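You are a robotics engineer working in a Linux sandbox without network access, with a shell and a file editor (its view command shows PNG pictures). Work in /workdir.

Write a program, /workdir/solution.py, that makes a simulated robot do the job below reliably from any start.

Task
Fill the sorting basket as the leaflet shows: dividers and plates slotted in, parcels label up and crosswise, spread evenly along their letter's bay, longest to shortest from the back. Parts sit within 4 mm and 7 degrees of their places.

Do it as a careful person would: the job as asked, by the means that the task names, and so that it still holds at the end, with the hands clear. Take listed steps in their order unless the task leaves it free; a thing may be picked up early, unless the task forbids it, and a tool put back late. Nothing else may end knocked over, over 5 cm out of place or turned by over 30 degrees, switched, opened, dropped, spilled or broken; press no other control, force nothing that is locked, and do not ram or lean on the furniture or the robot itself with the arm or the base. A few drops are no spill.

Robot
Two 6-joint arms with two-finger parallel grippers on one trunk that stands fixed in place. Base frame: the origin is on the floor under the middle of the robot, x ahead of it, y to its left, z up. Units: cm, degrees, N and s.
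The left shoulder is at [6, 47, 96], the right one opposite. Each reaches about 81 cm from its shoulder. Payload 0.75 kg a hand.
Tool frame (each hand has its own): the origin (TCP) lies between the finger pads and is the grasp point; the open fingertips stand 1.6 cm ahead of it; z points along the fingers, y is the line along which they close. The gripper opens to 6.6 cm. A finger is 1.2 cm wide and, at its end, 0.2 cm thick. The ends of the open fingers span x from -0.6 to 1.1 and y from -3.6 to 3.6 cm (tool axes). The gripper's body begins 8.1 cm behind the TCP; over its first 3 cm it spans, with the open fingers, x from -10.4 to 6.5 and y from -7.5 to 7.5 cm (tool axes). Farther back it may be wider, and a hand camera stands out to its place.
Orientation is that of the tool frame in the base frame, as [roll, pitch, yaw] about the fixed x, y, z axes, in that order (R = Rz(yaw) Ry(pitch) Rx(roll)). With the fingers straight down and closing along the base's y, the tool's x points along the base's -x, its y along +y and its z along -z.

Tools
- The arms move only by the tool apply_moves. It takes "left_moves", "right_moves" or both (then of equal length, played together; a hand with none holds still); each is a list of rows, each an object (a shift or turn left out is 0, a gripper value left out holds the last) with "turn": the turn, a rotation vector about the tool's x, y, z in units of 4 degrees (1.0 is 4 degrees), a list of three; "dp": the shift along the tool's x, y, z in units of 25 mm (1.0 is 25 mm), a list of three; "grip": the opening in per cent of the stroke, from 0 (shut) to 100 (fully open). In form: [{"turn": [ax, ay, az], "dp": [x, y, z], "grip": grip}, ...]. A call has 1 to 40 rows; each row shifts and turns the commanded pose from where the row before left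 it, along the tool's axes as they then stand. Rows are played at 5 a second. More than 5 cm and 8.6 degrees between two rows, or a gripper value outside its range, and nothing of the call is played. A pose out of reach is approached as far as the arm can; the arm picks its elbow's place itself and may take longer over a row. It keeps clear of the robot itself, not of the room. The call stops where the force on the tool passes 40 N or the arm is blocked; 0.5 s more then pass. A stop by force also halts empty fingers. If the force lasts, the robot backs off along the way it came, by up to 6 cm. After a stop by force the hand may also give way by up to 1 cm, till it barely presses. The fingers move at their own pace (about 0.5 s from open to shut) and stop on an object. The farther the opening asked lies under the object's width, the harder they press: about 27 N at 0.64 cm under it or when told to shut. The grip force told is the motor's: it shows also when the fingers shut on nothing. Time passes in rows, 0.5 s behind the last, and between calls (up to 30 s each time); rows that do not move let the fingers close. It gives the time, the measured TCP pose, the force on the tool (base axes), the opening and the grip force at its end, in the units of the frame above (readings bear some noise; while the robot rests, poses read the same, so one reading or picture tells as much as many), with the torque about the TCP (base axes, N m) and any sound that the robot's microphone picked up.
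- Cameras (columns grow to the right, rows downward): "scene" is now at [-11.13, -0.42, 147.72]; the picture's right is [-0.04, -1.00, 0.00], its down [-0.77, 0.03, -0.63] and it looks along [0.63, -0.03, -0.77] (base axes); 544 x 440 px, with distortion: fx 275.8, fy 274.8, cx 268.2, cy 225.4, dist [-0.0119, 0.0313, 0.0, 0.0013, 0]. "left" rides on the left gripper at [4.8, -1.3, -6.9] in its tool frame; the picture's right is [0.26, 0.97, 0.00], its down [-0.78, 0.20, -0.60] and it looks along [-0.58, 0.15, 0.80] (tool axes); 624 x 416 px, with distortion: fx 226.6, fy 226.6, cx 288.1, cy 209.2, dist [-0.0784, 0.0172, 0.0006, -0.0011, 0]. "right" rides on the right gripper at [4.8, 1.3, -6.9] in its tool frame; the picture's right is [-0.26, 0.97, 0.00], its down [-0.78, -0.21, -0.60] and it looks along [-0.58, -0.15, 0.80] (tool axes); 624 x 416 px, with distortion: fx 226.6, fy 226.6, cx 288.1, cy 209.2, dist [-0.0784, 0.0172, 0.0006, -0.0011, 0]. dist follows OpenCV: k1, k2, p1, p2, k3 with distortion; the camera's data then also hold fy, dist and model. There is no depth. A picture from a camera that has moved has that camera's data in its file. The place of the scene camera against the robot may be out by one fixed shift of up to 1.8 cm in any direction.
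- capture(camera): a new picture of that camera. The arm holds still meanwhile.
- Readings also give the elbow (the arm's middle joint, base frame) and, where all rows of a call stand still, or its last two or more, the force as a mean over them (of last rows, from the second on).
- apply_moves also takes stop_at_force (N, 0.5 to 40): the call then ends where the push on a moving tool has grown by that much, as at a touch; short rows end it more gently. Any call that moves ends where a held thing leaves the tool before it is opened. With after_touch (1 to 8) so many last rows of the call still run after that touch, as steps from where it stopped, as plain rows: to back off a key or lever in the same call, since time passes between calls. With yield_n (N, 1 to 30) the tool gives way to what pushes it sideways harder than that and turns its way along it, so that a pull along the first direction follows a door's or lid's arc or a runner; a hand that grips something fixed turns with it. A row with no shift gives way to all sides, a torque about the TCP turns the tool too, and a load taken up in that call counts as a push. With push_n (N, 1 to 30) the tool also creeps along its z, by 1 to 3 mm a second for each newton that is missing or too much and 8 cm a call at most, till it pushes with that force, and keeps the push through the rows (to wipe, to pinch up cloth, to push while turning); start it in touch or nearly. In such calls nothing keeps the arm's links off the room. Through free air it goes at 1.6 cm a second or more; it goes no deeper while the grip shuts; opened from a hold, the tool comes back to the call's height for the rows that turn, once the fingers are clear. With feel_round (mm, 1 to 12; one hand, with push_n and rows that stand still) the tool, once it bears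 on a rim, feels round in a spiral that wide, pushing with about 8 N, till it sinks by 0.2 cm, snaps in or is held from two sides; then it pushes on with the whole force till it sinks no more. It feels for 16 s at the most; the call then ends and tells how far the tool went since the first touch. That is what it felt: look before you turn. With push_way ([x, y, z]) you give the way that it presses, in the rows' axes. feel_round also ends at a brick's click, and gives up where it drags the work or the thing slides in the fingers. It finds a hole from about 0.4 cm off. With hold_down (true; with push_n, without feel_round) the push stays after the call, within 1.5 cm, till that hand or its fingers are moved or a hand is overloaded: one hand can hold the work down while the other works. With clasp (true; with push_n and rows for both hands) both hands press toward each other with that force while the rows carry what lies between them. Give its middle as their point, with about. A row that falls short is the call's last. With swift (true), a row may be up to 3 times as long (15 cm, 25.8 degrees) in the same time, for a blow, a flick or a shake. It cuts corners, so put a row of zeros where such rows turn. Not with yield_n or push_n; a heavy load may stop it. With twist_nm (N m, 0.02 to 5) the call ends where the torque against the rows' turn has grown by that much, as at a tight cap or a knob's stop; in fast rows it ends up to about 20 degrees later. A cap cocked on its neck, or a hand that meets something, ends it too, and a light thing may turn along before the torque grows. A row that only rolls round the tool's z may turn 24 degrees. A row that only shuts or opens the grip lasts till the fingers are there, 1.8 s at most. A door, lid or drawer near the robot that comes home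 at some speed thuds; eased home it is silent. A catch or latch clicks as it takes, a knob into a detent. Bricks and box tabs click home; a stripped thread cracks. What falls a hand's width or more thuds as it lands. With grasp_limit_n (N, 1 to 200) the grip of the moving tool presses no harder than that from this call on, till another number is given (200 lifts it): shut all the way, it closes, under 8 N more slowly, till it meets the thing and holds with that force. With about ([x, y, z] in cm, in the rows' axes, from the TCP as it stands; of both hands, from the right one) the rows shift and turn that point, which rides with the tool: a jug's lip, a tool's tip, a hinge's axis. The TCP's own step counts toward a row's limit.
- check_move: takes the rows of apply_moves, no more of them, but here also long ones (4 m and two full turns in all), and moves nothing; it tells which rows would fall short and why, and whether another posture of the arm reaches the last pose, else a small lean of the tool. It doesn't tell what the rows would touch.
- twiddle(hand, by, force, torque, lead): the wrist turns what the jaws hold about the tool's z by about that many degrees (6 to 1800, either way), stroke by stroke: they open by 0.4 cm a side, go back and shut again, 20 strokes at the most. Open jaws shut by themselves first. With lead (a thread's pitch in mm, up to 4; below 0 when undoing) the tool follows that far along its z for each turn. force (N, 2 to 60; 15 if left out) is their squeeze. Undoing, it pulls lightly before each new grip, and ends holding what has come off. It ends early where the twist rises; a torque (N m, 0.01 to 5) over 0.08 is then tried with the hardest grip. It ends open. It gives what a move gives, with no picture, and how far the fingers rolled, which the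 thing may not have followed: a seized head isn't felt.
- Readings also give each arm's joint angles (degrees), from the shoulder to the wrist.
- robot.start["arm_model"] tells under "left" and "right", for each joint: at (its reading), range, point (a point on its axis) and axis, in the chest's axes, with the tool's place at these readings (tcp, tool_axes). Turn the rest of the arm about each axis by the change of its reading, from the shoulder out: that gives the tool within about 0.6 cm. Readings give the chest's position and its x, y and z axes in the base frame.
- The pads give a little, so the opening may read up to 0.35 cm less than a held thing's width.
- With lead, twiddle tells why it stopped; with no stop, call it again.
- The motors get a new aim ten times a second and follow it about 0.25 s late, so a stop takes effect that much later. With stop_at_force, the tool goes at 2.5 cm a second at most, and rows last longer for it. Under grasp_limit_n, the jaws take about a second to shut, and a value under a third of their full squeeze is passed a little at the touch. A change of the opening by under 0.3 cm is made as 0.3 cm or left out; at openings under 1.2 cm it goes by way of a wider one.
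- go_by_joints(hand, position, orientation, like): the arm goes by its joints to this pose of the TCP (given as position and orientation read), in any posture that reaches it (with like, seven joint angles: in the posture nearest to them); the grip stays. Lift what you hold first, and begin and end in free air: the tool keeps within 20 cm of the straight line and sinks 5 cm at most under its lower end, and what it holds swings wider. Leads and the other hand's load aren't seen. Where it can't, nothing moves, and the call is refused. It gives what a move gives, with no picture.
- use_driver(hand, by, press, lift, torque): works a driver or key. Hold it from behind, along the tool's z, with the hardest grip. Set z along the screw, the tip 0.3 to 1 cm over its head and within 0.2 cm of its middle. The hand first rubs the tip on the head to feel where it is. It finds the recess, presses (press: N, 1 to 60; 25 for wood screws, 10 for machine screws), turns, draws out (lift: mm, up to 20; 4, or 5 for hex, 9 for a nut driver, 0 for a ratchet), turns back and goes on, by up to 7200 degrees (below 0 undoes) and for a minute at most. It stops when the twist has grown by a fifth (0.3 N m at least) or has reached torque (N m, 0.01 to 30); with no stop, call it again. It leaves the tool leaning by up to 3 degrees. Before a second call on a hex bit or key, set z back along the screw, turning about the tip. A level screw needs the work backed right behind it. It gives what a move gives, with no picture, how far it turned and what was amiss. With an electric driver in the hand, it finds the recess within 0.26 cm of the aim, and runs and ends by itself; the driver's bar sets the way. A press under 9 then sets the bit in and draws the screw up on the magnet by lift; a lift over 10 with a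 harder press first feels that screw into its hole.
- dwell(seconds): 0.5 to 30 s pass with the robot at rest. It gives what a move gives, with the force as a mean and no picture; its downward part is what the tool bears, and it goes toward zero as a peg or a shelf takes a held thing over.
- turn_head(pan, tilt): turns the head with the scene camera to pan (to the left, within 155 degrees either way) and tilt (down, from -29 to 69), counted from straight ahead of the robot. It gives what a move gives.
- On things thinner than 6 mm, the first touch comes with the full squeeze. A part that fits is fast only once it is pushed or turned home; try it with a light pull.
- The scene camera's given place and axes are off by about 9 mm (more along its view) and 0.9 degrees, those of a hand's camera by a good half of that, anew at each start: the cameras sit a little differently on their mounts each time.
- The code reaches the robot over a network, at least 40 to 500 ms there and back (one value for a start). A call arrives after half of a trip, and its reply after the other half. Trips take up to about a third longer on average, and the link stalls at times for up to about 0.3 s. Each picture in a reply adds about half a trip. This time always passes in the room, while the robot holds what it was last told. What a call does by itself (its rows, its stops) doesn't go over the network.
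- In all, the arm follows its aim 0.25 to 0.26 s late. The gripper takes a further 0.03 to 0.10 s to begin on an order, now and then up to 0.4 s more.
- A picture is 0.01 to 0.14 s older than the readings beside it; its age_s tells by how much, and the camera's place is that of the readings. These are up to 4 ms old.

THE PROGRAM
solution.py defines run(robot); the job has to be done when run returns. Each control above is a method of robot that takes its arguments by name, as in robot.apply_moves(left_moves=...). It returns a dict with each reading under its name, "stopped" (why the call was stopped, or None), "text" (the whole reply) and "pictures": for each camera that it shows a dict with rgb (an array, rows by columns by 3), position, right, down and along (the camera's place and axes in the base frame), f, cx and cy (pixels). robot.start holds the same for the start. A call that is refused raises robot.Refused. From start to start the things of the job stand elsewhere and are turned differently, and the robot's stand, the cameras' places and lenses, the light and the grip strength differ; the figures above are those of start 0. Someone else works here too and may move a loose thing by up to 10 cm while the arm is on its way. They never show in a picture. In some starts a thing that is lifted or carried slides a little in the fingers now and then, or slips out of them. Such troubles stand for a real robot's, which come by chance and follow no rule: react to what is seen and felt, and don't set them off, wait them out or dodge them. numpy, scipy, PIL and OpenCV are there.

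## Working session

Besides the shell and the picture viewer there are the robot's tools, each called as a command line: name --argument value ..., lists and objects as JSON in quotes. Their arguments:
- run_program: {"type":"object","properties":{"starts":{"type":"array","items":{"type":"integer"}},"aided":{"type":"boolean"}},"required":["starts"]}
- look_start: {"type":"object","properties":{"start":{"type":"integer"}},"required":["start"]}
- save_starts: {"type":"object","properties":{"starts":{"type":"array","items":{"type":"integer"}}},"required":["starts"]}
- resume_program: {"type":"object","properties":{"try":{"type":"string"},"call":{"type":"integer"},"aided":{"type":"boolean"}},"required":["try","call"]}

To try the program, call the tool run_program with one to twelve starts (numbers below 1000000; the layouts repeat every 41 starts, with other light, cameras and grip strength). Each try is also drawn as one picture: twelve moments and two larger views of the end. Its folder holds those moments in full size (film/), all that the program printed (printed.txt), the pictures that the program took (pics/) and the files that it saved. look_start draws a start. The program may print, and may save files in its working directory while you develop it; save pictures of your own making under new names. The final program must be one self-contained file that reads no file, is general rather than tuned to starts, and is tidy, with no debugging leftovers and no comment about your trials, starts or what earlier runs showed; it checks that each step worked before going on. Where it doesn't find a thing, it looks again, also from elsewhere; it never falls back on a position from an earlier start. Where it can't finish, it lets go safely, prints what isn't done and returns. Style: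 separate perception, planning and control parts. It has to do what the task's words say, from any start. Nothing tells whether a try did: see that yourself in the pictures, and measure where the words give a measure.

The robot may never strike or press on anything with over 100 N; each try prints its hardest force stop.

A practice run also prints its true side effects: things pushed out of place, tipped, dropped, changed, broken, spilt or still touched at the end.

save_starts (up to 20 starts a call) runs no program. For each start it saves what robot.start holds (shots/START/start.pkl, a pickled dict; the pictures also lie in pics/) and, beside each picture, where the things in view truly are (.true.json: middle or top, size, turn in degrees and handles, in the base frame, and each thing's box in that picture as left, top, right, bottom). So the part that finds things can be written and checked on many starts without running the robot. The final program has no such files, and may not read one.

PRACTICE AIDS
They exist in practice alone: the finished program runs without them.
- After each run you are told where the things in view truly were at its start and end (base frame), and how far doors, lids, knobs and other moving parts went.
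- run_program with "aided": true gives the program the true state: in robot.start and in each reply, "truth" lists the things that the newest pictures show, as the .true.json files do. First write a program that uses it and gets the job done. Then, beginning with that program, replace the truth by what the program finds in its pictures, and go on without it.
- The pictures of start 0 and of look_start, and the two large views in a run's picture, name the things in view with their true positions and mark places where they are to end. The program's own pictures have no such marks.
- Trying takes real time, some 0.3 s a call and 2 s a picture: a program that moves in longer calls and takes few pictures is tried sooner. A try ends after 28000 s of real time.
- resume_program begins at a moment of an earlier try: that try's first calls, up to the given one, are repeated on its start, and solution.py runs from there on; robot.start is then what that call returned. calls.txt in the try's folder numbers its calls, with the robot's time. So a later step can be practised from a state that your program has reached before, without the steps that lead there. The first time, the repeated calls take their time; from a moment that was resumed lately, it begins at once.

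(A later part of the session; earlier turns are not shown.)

View /workdir/tmp/m.png

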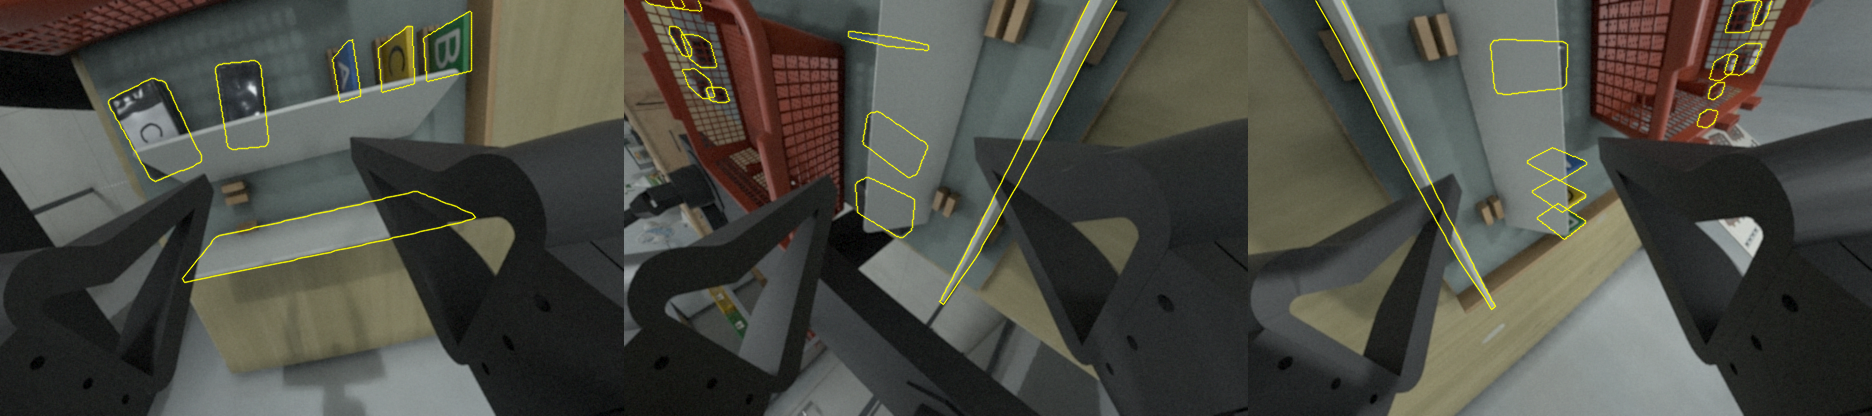

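```bash
cd /workdir && wc -l src/*.py && diff -rq src src_043
```

```text
   134 src/10_geometry.py
   148 src/20_robot.py
   137 src/30_kit.py
   118 src/35_world.py
   191 src/40_views.py
   247 src/42_basket.py
   374 src/44_parts.py
    75 src/50_routes.py
   414 src/52_grips.py
   122 src/54_basket_plans.py
   191 src/60_arm.py
   106 src/62_rig.py
   229 src/63_eyes.py
   282 src/64_handling.py
   167 src/70_job.py
  2935 total
```

```bash
cd /workdir && cat src/44_parts.py
```

```text
# ======================================================================================================================
# Perception: finding parts by their labels and by their shapes
# ======================================================================================================================

ON_LEVEL = (0.6, 0.6, 0.03, 0.3, 0.3, 10.0)  # the doubt about a part that rests on a known level
ON_EDGE = {"plate": (0.2, 0.2, 0.03, 0.3, 0.3, 1.0), "divider": (0.2, 0.5, 0.03, 0.3, 0.3, 3.0)}
AT_A_SLANT = (0.6, 0.6, 0.15, 10.0, 10.0, 10.0)
ANYHOW = (0.6, 0.6, 0.6, 10.0, 10.0, 10.0)
LABEL_MATCH = 0.86  # the least score of a label that is recognised
LEAST_MATCH = {"parcel": (0.4, 0.4), "plate": (0.5, 0.4), "divider": (0.4, 0.25)}  # an outline's score and share seen


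@dataclass(eq=False)
class Zone:
    """Views of what lies round a centre."""
    views: list
    centre: np.ndarray
    radius: float

    def has(self, pose, margin=0.0):
        return np.linalg.norm(pose[:2, 3] - self.centre[:2]) < self.radius + margin


def sheet(half, cell):
    """The points of a level picture that is centred on the origin."""
    x, y = np.meshgrid(*[np.arange(-round(size / cell), round(size / cell) + 1) * cell for size in half])
    return np.dstack([x, y, np.zeros_like(x)])


def scan(picture, cell, template, yaws, noise, most):
    """Where a turned template best correlates with a level picture, as scores with poses in the picture's frame."""
    middle, found = (np.array(picture.shape[::-1]) - 1) / 2, []
    kernel = (template - template.mean()) / template.std() / template.size
    for yaw in yaws:
        turned = cv2.warpAffine(picture, cv2.getRotationMatrix2D(tuple(middle), float(yaw), 1), picture.shape[::-1])
        spread = cv2.blur(turned ** 2, template.shape[::-1]) - cv2.blur(turned, template.shape[::-1]) ** 2
        scores = cv2.filter2D(turned, -1, kernel) / np.sqrt(spread.clip(0) + noise ** 2)
        peaks = np.argwhere((scores == cv2.dilate(scores, np.ones((7, 7)))) & (scores > 0.25))
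        peaks = peaks[(abs(peaks[:, ::-1] - middle) <= middle - np.array(template.shape[::-1]) // 2).all(axis=1)]
        for peak in peaks[np.argsort(-scores[tuple(peaks.T)])[:most]]:
            found.append((scores[tuple(peak)], yaw, (peak[::-1] - middle) * cell))
    best = []
    for score, yaw, place in sorted(found, key=lambda item: -item[0]):
        pose = turn("z", yaw) @ shift(*place)
        if all(np.linalg.norm((pose - kept)[:3, 3]) > 2.0 for _, kept in best):
            best.append((score, pose))
            if len(best) == most:
                break
    return best


@functools.cache
def label_pattern(parcel, blur, cell):
    """Points on the top of a parcel in and round its label, and how bright they look through a blur."""
    half, fine = label_half(parcel), 0.02
    on_paper = apply(turn("z", -parcel.label_skew), sheet(half + 1.5, fine))
    canvas = (abs(on_paper[..., :2]) <= half).all(axis=-1).astype(np.float32)
    middle, scale = (np.array(canvas.shape[::-1]) - 1) / 2, parcel.letter_height / fine
    strokes = [np.round(np.array(stroke) * scale + middle).astype(np.int32) for stroke in LETTERS[parcel.letter]]
    cv2.polylines(canvas, strokes, False, 0, round(0.11 * scale))
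    points = sheet(half + [0.55, 0.2], cell)
    values = sample(cv2.GaussianBlur(canvas, (0, 0), blur / fine), points[..., :2] / fine + middle)
    return points + [0, 0, parcel.size[2] / 2], values


def paleness(view, sigma):
    """Brightness in which paper stands out from all that is coloured."""
    return cv2.GaussianBlur(np.sqrt(view.rgb.min(axis=-1).astype(np.float32)), (0, 0), sigma)


def pixel_size(view, pose):
    return np.linalg.norm(pose[:3, 3] - view.pose[:3, 3]) / view.focal[0]


def spot_labels(view, parcel, pose, radius, yaws, most=1):
    """Scores and poses of the parcel, shifted and turned in the plane of its label, at which its label seems to be."""
    cell = 0.18
    _, values = label_pattern(parcel, 0.16, cell)
    pixels = view.project(apply(pose, sheet([radius + 3.6] * 2, cell) + [0, 0, parcel.size[2] / 2]))
    picture = sample(paleness(view, round(max(0.12 / pixel_size(view, pose), 0.5), 1)), pixels)
    return [(score, pose @ at) for score, at in scan(picture, cell, values, yaws, 0.3, most)]


def detail(pictures, seen, sigma=5.0):
    """What is left of a stack of pictures without shade and gloss, at the pixels that are seen."""
    def nearby(values):
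        return ndimage.gaussian_filter(values * seen, (0, sigma, sigma), mode="constant", truncate=2.5)

    share = nearby(np.ones_like(pictures[:1])) + 1e-6
    fine = pictures - nearby(pictures) / share
    energy = nearby(fine ** 2) / share
    fine = (fine / np.sqrt(energy + 0.3 * energy[:, seen].mean(axis=1)[:, None, None] + 1e-6))[:, seen]
    return (fine - fine.mean(axis=1, keepdims=True)) / (fine.std(axis=1, keepdims=True) + 1e-6)


def fit_label(view, parcel, pose, doubt, frame=np.eye(4)):
    """Moves a parcel until its label matches the view."""
    size, fit = pixel_size(view, pose), Fit(pose, 0.0, 0.0)

    def misfit(poses, blur):
        points, values = label_pattern(parcel, round(float(np.hypot(blur, size)), 2), 0.1)
        pixels = view.project(apply(poses[:, None], points))
        seen = sample(view.free, pixels[0]) > 0.99
        fit.score, fit.seen = 0.0, seen.mean()
        if fit.seen < 0.4:
            return np.zeros((len(poses), 0)), np.zeros(0)
        found, values = detail(sample(paleness(view, round(blur / size, 1)), pixels), seen), detail(values[None], seen)
        fit.score = np.mean(found[0] * values[0])
        return (found - values) / 0.6, np.full(seen.sum(), 0.1)

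    fit.pose = refine(misfit, pose, doubt, frame, (0.2, 0.2, 0.14, 0.14, 0.1, 0.1, 0.1))[0]
    return fit


@functools.lru_cache(maxsize=11)
def tints(view):
    """How green, how warm and how bright each pixel is. The first two do not change with shade."""
    red, green, blue = cv2.split(np.log(smoothed(view, 1.2) + 4))
    return np.dstack([green - (red + blue) / 2, red - blue, (red + green + blue) / 3])


def board_tint(views, world):
    """The tint of the bare board: the most common one on the side of the basket that a hand's views show."""
    x, y = grid(np.arange(-16, 17), SIDE[views[0].hand] * np.arange(24, 43))
    values = []
    for view in views:
        pixels = view.project(apply(world.board, np.column_stack([x, y, np.zeros(len(x))])))
        columns, rows = np.round(pixels[sample(view.free, pixels) > 0.99]).astype(int).T
        values.append(tints(view)[rows, columns])
    values = np.vstack(values)
    hues = values[:, :2] / [0.015, 0.04]
    tint = values[np.argmax(cKDTree(hues).query_ball_point(hues, 1.0, return_length=True))]
    for _ in range(3):
        tint = np.median(values[(abs(values - tint) < [0.025, 0.06, 1.0]).all(axis=1)], axis=0)
    return tint


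def leaflet_side(view, board):
    """How far to the left of the board's middle the leaflet begins to hide the wood of the table, less a margin."""
    x, y, z = grid((35.0,), np.arange(-6, 30, 0.5), (TABLE_TOP - BOARD_TOP,))
    warm = sample(tints(view)[..., 1], view.project(apply(board, np.column_stack([x, y, z]))))
    return max(y[np.argmax(abs(warm - np.median(warm[y < 4])) > 0.2)] - 1.0, LEAFLET_SIDE)


def ramp(values, zero, one):
    return np.clip((values - zero) / (one - zero), 0, 1)


def likeness(view, part):
    """About 1 where a pixel has the part's colour, and 0 elsewhere."""
    green, warm, bright = cv2.split(tints(view) - view.board_tint)
    if part.kind == "plate":
        mirrors_basket = ramp(bright, 0.0, -0.5)  # which makes a shaded green face look brown
        colour = {"A": ramp(warm, -0.13, -0.37),
                  "B": ramp(green - 0.4 * warm.clip(0) * (1 - mirrors_basket), 0.04, 0.17) * ramp(warm, 1.3, 1.0),
                  "C": ramp(warm, 0.6, 0.95) * ramp(green, 0.0, 0.15)}[part.letter]
        return cv2.morphologyEx(colour, cv2.MORPH_CLOSE, np.ones((7, 7)))
    grey = ramp(warm, 0.36, 0.2) * ramp(warm, -0.35, -0.2) * ramp(green, -0.22, -0.12)
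    not_board = ramp(green - 0.15 * warm.clip(0) + 0.02 * bright.clip(-0.8, 0), -0.006, -0.034)
    return grey * (np.maximum(not_board, ramp(bright, 0.3, 0.55)) if part.kind == "divider" else not_board)


def spot_shapes(zone, part, lie, world, most):
    """Poses in a zone at which something of the part's colour has its footprint, for one way in which it may lie."""
    cell, extent, middle = 0.3, abs(lie[:3, :3]) @ part.size, shift(*zone.centre[:2])
    places = apply(middle, sheet([zone.radius + extent[:2].max() / 2 + 1] * 2, cell))
    places[..., 2] = world.ground(places)
    heights = (0.5 * extent[2], 0.82 * extent[2]) if is_upright(part, lie) else (0.35 * extent[2], extent[2] - 0.1)
    levels = places + np.multiply.outer(heights, [[[0, 0, 1]]])
    filled, looks = 0.0, 0.05
    for view in zone.views:
        pixels, rays = view.project(levels), levels[1] - view.pose[:3, 3]
        backed = world.on_table(levels[1] - heights[1] * rays / rays[..., 2:].clip(max=-1.0))
        weight = backed * sample(view.free, pixels).min(axis=0) * (25 / np.linalg.norm(rays, axis=-1)) ** 4
        filled, looks = filled + weight * sample(likeness(view, part), pixels).min(axis=0), looks + weight
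    footprint = (abs(sheet(extent[:2] / 2 + 1.2, cell)[..., :2]) < extent[:2] / 2 + 0.05).all(axis=-1)
    picture, template = (cv2.GaussianBlur(np.float32(each), (0, 0), 1.0)
                         for each in (filled / looks * world.on_table(places), footprint))
    spots = scan(picture, cell, template, np.arange(0, 180, min(12, 60 / extent[0])), 0.06, most)
    poses = [middle @ pose for score, pose in spots if score > 0.45]
    return [shift(z=world.ground(pose[:3, 3]) + extent[2] / 2) @ pose @ lie for pose in poses]


def spot_fallen(zone, plate, most):
    """Poses, at any height and slant, at which a plate best covers what has its colour in the views of a zone."""
    def votes(points):
        """How much the points look like the plate in each view: from -1 to 1, and 0 where they do not show."""
        return np.array([sample(view.free * (2 * likeness(view, plate) - 1), view.project(points))
                         for view in zone.views])

    span = np.arange(-zone.radius, zone.radius, 0.4)
    points = np.column_stack(grid(span, span, np.arange(0, 14, 0.4))) + [*zone.centre[:2], TABLE_TOP]
    points = points[votes(points).sum(axis=0) > 1.5]
    if len(points) < 30:
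        return []
    densest = points[np.argmax(cKDTree(points).query_ball_point(points, 2.5, return_length=True))]
    middle = points[np.linalg.norm(points - densest, axis=1) < 4.0].mean(axis=0)
    *offsets, yaw, tilt, spin = grid(*[(-0.6, 0, 0.6)] * 3, range(0, 360, 20), range(0, 91, 15), range(0, 180, 15))
    poses = shift(*middle) @ shift(*offsets) @ turn("z", yaw) @ turn("x", tilt) @ turn("y", spin)
    face = np.column_stack(grid(np.linspace(-0.42, 0.42, 4), (0,), np.linspace(-0.43, 0.43, 5))) * plate.size
    areas = np.array([abs(poses[:, :3, 1] @ unit(middle - view.pose[:3, 3])) + 0.1 for view in zone.views])
    return poses[np.argsort(-(votes(apply(poses, face)).mean(axis=-1) * areas).sum(axis=0))[:most]]


def letter_up(views, pose):
    """Turns the pose of a plate so that its letter is in the upper half and its front is the face nearer to hand."""
    half, lead = np.column_stack(grid(np.linspace(-1.2, 1.2, 13), (0,), np.linspace(0.9, 2.1, 7))), 0.0
    for view in views:
        pixels = view.project(apply(pose @ FLIPS[::2], half))
        upper, lower = sample(tints(view)[..., 2], pixels).std(axis=1)
        lead += (upper - lower) * sample(view.free, pixels).min() * abs(pose[:3, 1] @ unit((pose - view.pose)[:3, 3]))
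    pose = pose if lead > 0 or pose[2, 2] > 0.9 else pose @ FLIPS[2]
    return pose if pose[:3, 1] @ (1, 0, -1) > 0 else pose @ FLIPS[1]


def fit_shape(views, part, pose, relief, doubt=ON_LEVEL):
    """Moves a part at rest until its outline matches the views in which most of it shows."""
    foot = pose[2, 3] - abs(pose[2, :3]) @ part.size / 2
    slotted = is_upright(part, pose) and doubt != ANYHOW
    level = foot + (2.1 if slotted else 6.0 if part.kind == "plate" else 0.7)  # a fallen plate may lie on other things
    outline = apply(pose, box_edges(-part.size / 2, part.size / 2, 1.0))
    shows = [sample(view.free, view.project(outline)).mean() / pixel_size(view, pose) for view in views]
    views = [views[k].down_to(level, relief) for k in np.argsort(shows)[::-1][:3] if shows[k] >= 0.5 * max(shows)]
    evidences = [likeness(view, part) for view in views]
    if part.kind == "divider":  # its outline tells nothing where it merges with its neighbour or with the wall
        views = [view.without(cv2.erode(each, np.ones((11, 11))) > 0.5) for view, each in zip(views, evidences)]
    return fit_outline(views, evidences, shape_of(part), pose, doubt, reaches=(0.9, 0.6, 0.45, 0.45, 0.45),
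                       count=120 if part.kind == "divider" else 60, lowest=level if slotted else 0.0)


def fit_level_label(view, parcel, pose, doubt=ON_LEVEL, loose=AT_A_SLANT, frame=np.eye(4)):
    """Fits a label within the doubt, unless the looser doubt lets it tilt and so explains it clearly better."""
    level = fit_label(view, parcel, pose, doubt, frame)
    if not 0.35 < level.score < 0.93:
        return level
    tilted = fit_label(view, parcel, level.pose, loose, frame)
    return tilted if tilted.score > level.score + 0.035 else level


def find_labelled(zone, parcels, world):
    """The poses of those parcels whose labels show in a zone. Level ones are picked out first."""
    spots, found = [], {}
    for parcel, view in itertools.product(parcels, zone.views):
        level = shift(*zone.centre[:2], BOARD_TOP + parcel.size[2] / 2)
        for score, pose in spot_labels(view, parcel, level, zone.radius, range(0, 360, 15), most=3):
            ray = pose[:3, 3] - view.pose[:3, 3]
            pose = shift(*(ray / ray[2] * (world.ground(pose[:3, 3]) - BOARD_TOP))) @ pose
            if score > 0.68 and world.on_table(pose[:3, 3]) and world.is_free(pose[:3, 3], without=parcels):
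                spots += [(parcel, view, each) for each in pose @ FLIPS[:2]]

    def is_open(parcel, view, pose):
        label, *taken = [view.project(apply(at, [(0, 0, each.size[2] / 2)]))[0]
                         for each, at in [(parcel, pose), *found.items()]]
        return parcel not in found and all(np.hypot(*(label - each)) * pixel_size(view, pose) > 2.0 for each in taken)

    for doubt, least in ((ON_LEVEL, LABEL_MATCH + 0.03), (AT_A_SLANT, LABEL_MATCH)):
        fits = [(parcel, view, fit_label(view, parcel, pose, doubt)) for parcel, view, pose in spots
                if is_open(parcel, view, pose)]
        options = [(fit.score - 0.1 * (1 - fit.seen) - 0.3 * pixel_size(view, fit.pose), parcel, view, fit.pose)
                   for parcel, view, fit in fits if fit.score > least and fit.seen > 0.6]
        for _, parcel, view, pose in sorted(options, key=lambda option: -option[0]):
            if is_open(parcel, view, pose):
                found[parcel] = pose
    return found


def is_filled(views, divider, pose):
    """Whether the upper half of a divider has its colour wherever it shows, so that it is more than an outline."""
    x, z = grid(np.linspace(-0.42, 0.42, 15), (0.0, 0.2, 0.38))
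    points = apply(pose, np.column_stack([x, 0 * x, z]) * divider.size)
    seen = [(view, view.project(points)[sample(view.free, view.project(points)) > 0.99]) for view in views]
    values = np.concatenate([sample(likeness(view, divider), pixels) for view, pixels in seen])
    return values.sum() > 0.9 * len(values)


def shape_guesses(zone, bare, part, world):
    """Poses near which the part may lie in a zone, each with its doubt and with how unusual that way to lie is."""
    lies = [turn("x", 180), turn("x", 90), turn("y", 90)] if part.kind == "parcel" else [np.eye(4), turn("x", 90)]
    for rank, lie in enumerate(lies):
        for pose in spot_shapes(bare, part, lie, world, most=5 if part.kind == "divider" else 3):
            yield pose, ON_LEVEL, 0.1 * min(rank, 1)
    if part.kind == "plate" and part in world.last_seen:
        for pose in spot_fallen(zone, part, most=4):
            yield pose, ANYHOW, 0.12


def shape_options(zone, parts, world):
    """Where in a zone these parts may lie, judged by their outlines: each as a merit, a part and a pose."""
    relief, options = Relief(world), []
    bare = Zone([view.down_to(BASKET_FLOOR + 0.6, relief) for view in zone.views], zone.centre, zone.radius)
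    for part in parts:
        for pose, doubt, oddness in shape_guesses(zone, bare, part, world):
            fit = fit_shape(zone.views, part, pose, relief, doubt)
            score, seen = LEAST_MATCH[part.kind]
            matches = fit.score > score and fit.seen > seen
            solid = part.kind != "divider" or is_filled(bare.views, part, fit.pose)
            if matches and solid and world.is_free(fit.pose[:3, 3]):
                options.append((fit.score + 0.2 * fit.seen - oddness, part, fit.pose))
    return options


def find_parts(zones, parts, world):
    """Enters those of the parts that show in the zones in the world: by their labels, then by their outlines."""
    for zone in zones:
        nearby = [parcel for parcel in PARCELS if (zone.has(world.poses[parcel], 5.0) if parcel in world.poses
                                                   else parcel in parts)]
        world.poses.update(find_labelled(zone, nearby, world))
    for kind in (PLATES, DIVIDERS, PARCELS):
        options = {}
        while missing := [part for part in kind if part in parts and part not in world.poses]:
            options.update({zone: shape_options(zone, missing, world) for zone in zones if zone not in options})
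            ranked = [(*option, zone) for zone in zones for option in options[zone] if option[1] in missing]
            if not ranked:
                break
            _, part, pose, zone = max(ranked, key=lambda option: option[0])
            if part.kind != "parcel":
                pose = letter_up(zone.views, pose) if part.letter else turned_like(pose, world.target(part))
            world.settle(part, pose)
            del options[zone]


def refit_resting(view, part, world):
    """The pose of a part that lies about where it is expected, or None if the view does not show it there."""
    pose = world.poses[part]
    if part.kind != "parcel" or pose[2, 2] < 0.7:
        doubt = ON_EDGE[part.kind] if is_upright(part, pose) else ON_LEVEL
        fit = fit_shape([view], part, pose, Relief(world, without=part), doubt)
        return fit.pose if fit.score > 0.4 and fit.score * fit.seen > 0.065 else None
    view = view.down_to(pose[2, 3] + part.size[2] / 2, Relief(world, without=part))
    for start in [pose] + [spot for _, spot in spot_labels(view, part, pose, 1.5, range(-20, 21, 10))]:
        fit = fit_level_label(view, part, start)
        if fit.score > LABEL_MATCH and fit.seen > 0.55:
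            return fit.pose
    return None


def refit_held_plate(view, plate, pose, tool, opening, lowest):
    """The pose of a plate that the other hand holds, or None. It may have sunk, or swung about the fingers' line."""
    if abs(pose[:3, 1] @ unit((pose - view.pose)[:3, 3])) < 0.25:
        return None
    view, pad = view.past_fingers(tool, opening, margin=2), tool @ shift(*PAD)
    wobble = 3.0 if opening > 1 else 1.0  # a plate that is held by its edges may also stand askew
    evidence, shape = likeness(view, plate), apply(inverse(pad) @ pose, shape_of(plate))
    sunk, swing = grid((0.0, 0.5, 1.0), (0, 12, -12))
    fits = [fit_outline([view], [evidence], shape, start, (0.2, 0.2, 0.2, wobble, 6.0, wobble),
                        (0.7, 0.5, 0.4, 0.3, 0.3, 0.3), tool, count=80, lowest=lowest)
            for start in shift(z=-sunk) @ pad @ turn("y", swing)]
    best = max(fits, key=lambda fit: fit.score - np.dot((0.15, 0.005), difference(fit.pose, pad)))
    return best.pose @ inverse(pad) @ pose if best.score > 0.58 and best.seen > 0.28 else None


def refit_held_parcel(view, part, pose, tool):
    """The pose of a held parcel that may have slid in the fingers, or None if the view does not tell."""
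    doubt, loose = (0.5, 0.25, 0.5, 0.3, 0.3, 1.0), (0.5, 0.25, 0.5, 1.0, 10.0, 1.0)
    if np.allclose(view.tool, tool):
        view = view.unmasked()
    facing, best = [each for each in pose @ FLIPS if faces(each, view)], Fit(None, LABEL_MATCH, 1.0)
    for sunk in (None, 0.0, 0.8, 1.6):
        starts = facing if sunk is None else [
            spot for each in facing
            for _, spot in spot_labels(view, part, each @ shift(z=-sunk), 1.5, range(-20, 21, 10))]
        for fit in (fit_level_label(view, part, start, doubt, loose, tool) for start in starts):
            fit.score += 0.005 * fit.pose[:3, 0] @ pose[:3, 0]
            if fit.seen > 0.55 and fit.score > best.score:
                best = fit
        if best.score > LABEL_MATCH + 0.04:
            break
    return best.pose


def faces(pose, view):
    """Whether the top of a part is turned toward a camera."""
    return pose[:3, 2] @ unit((view.pose - pose)[:3, 3]) > 0.35
```

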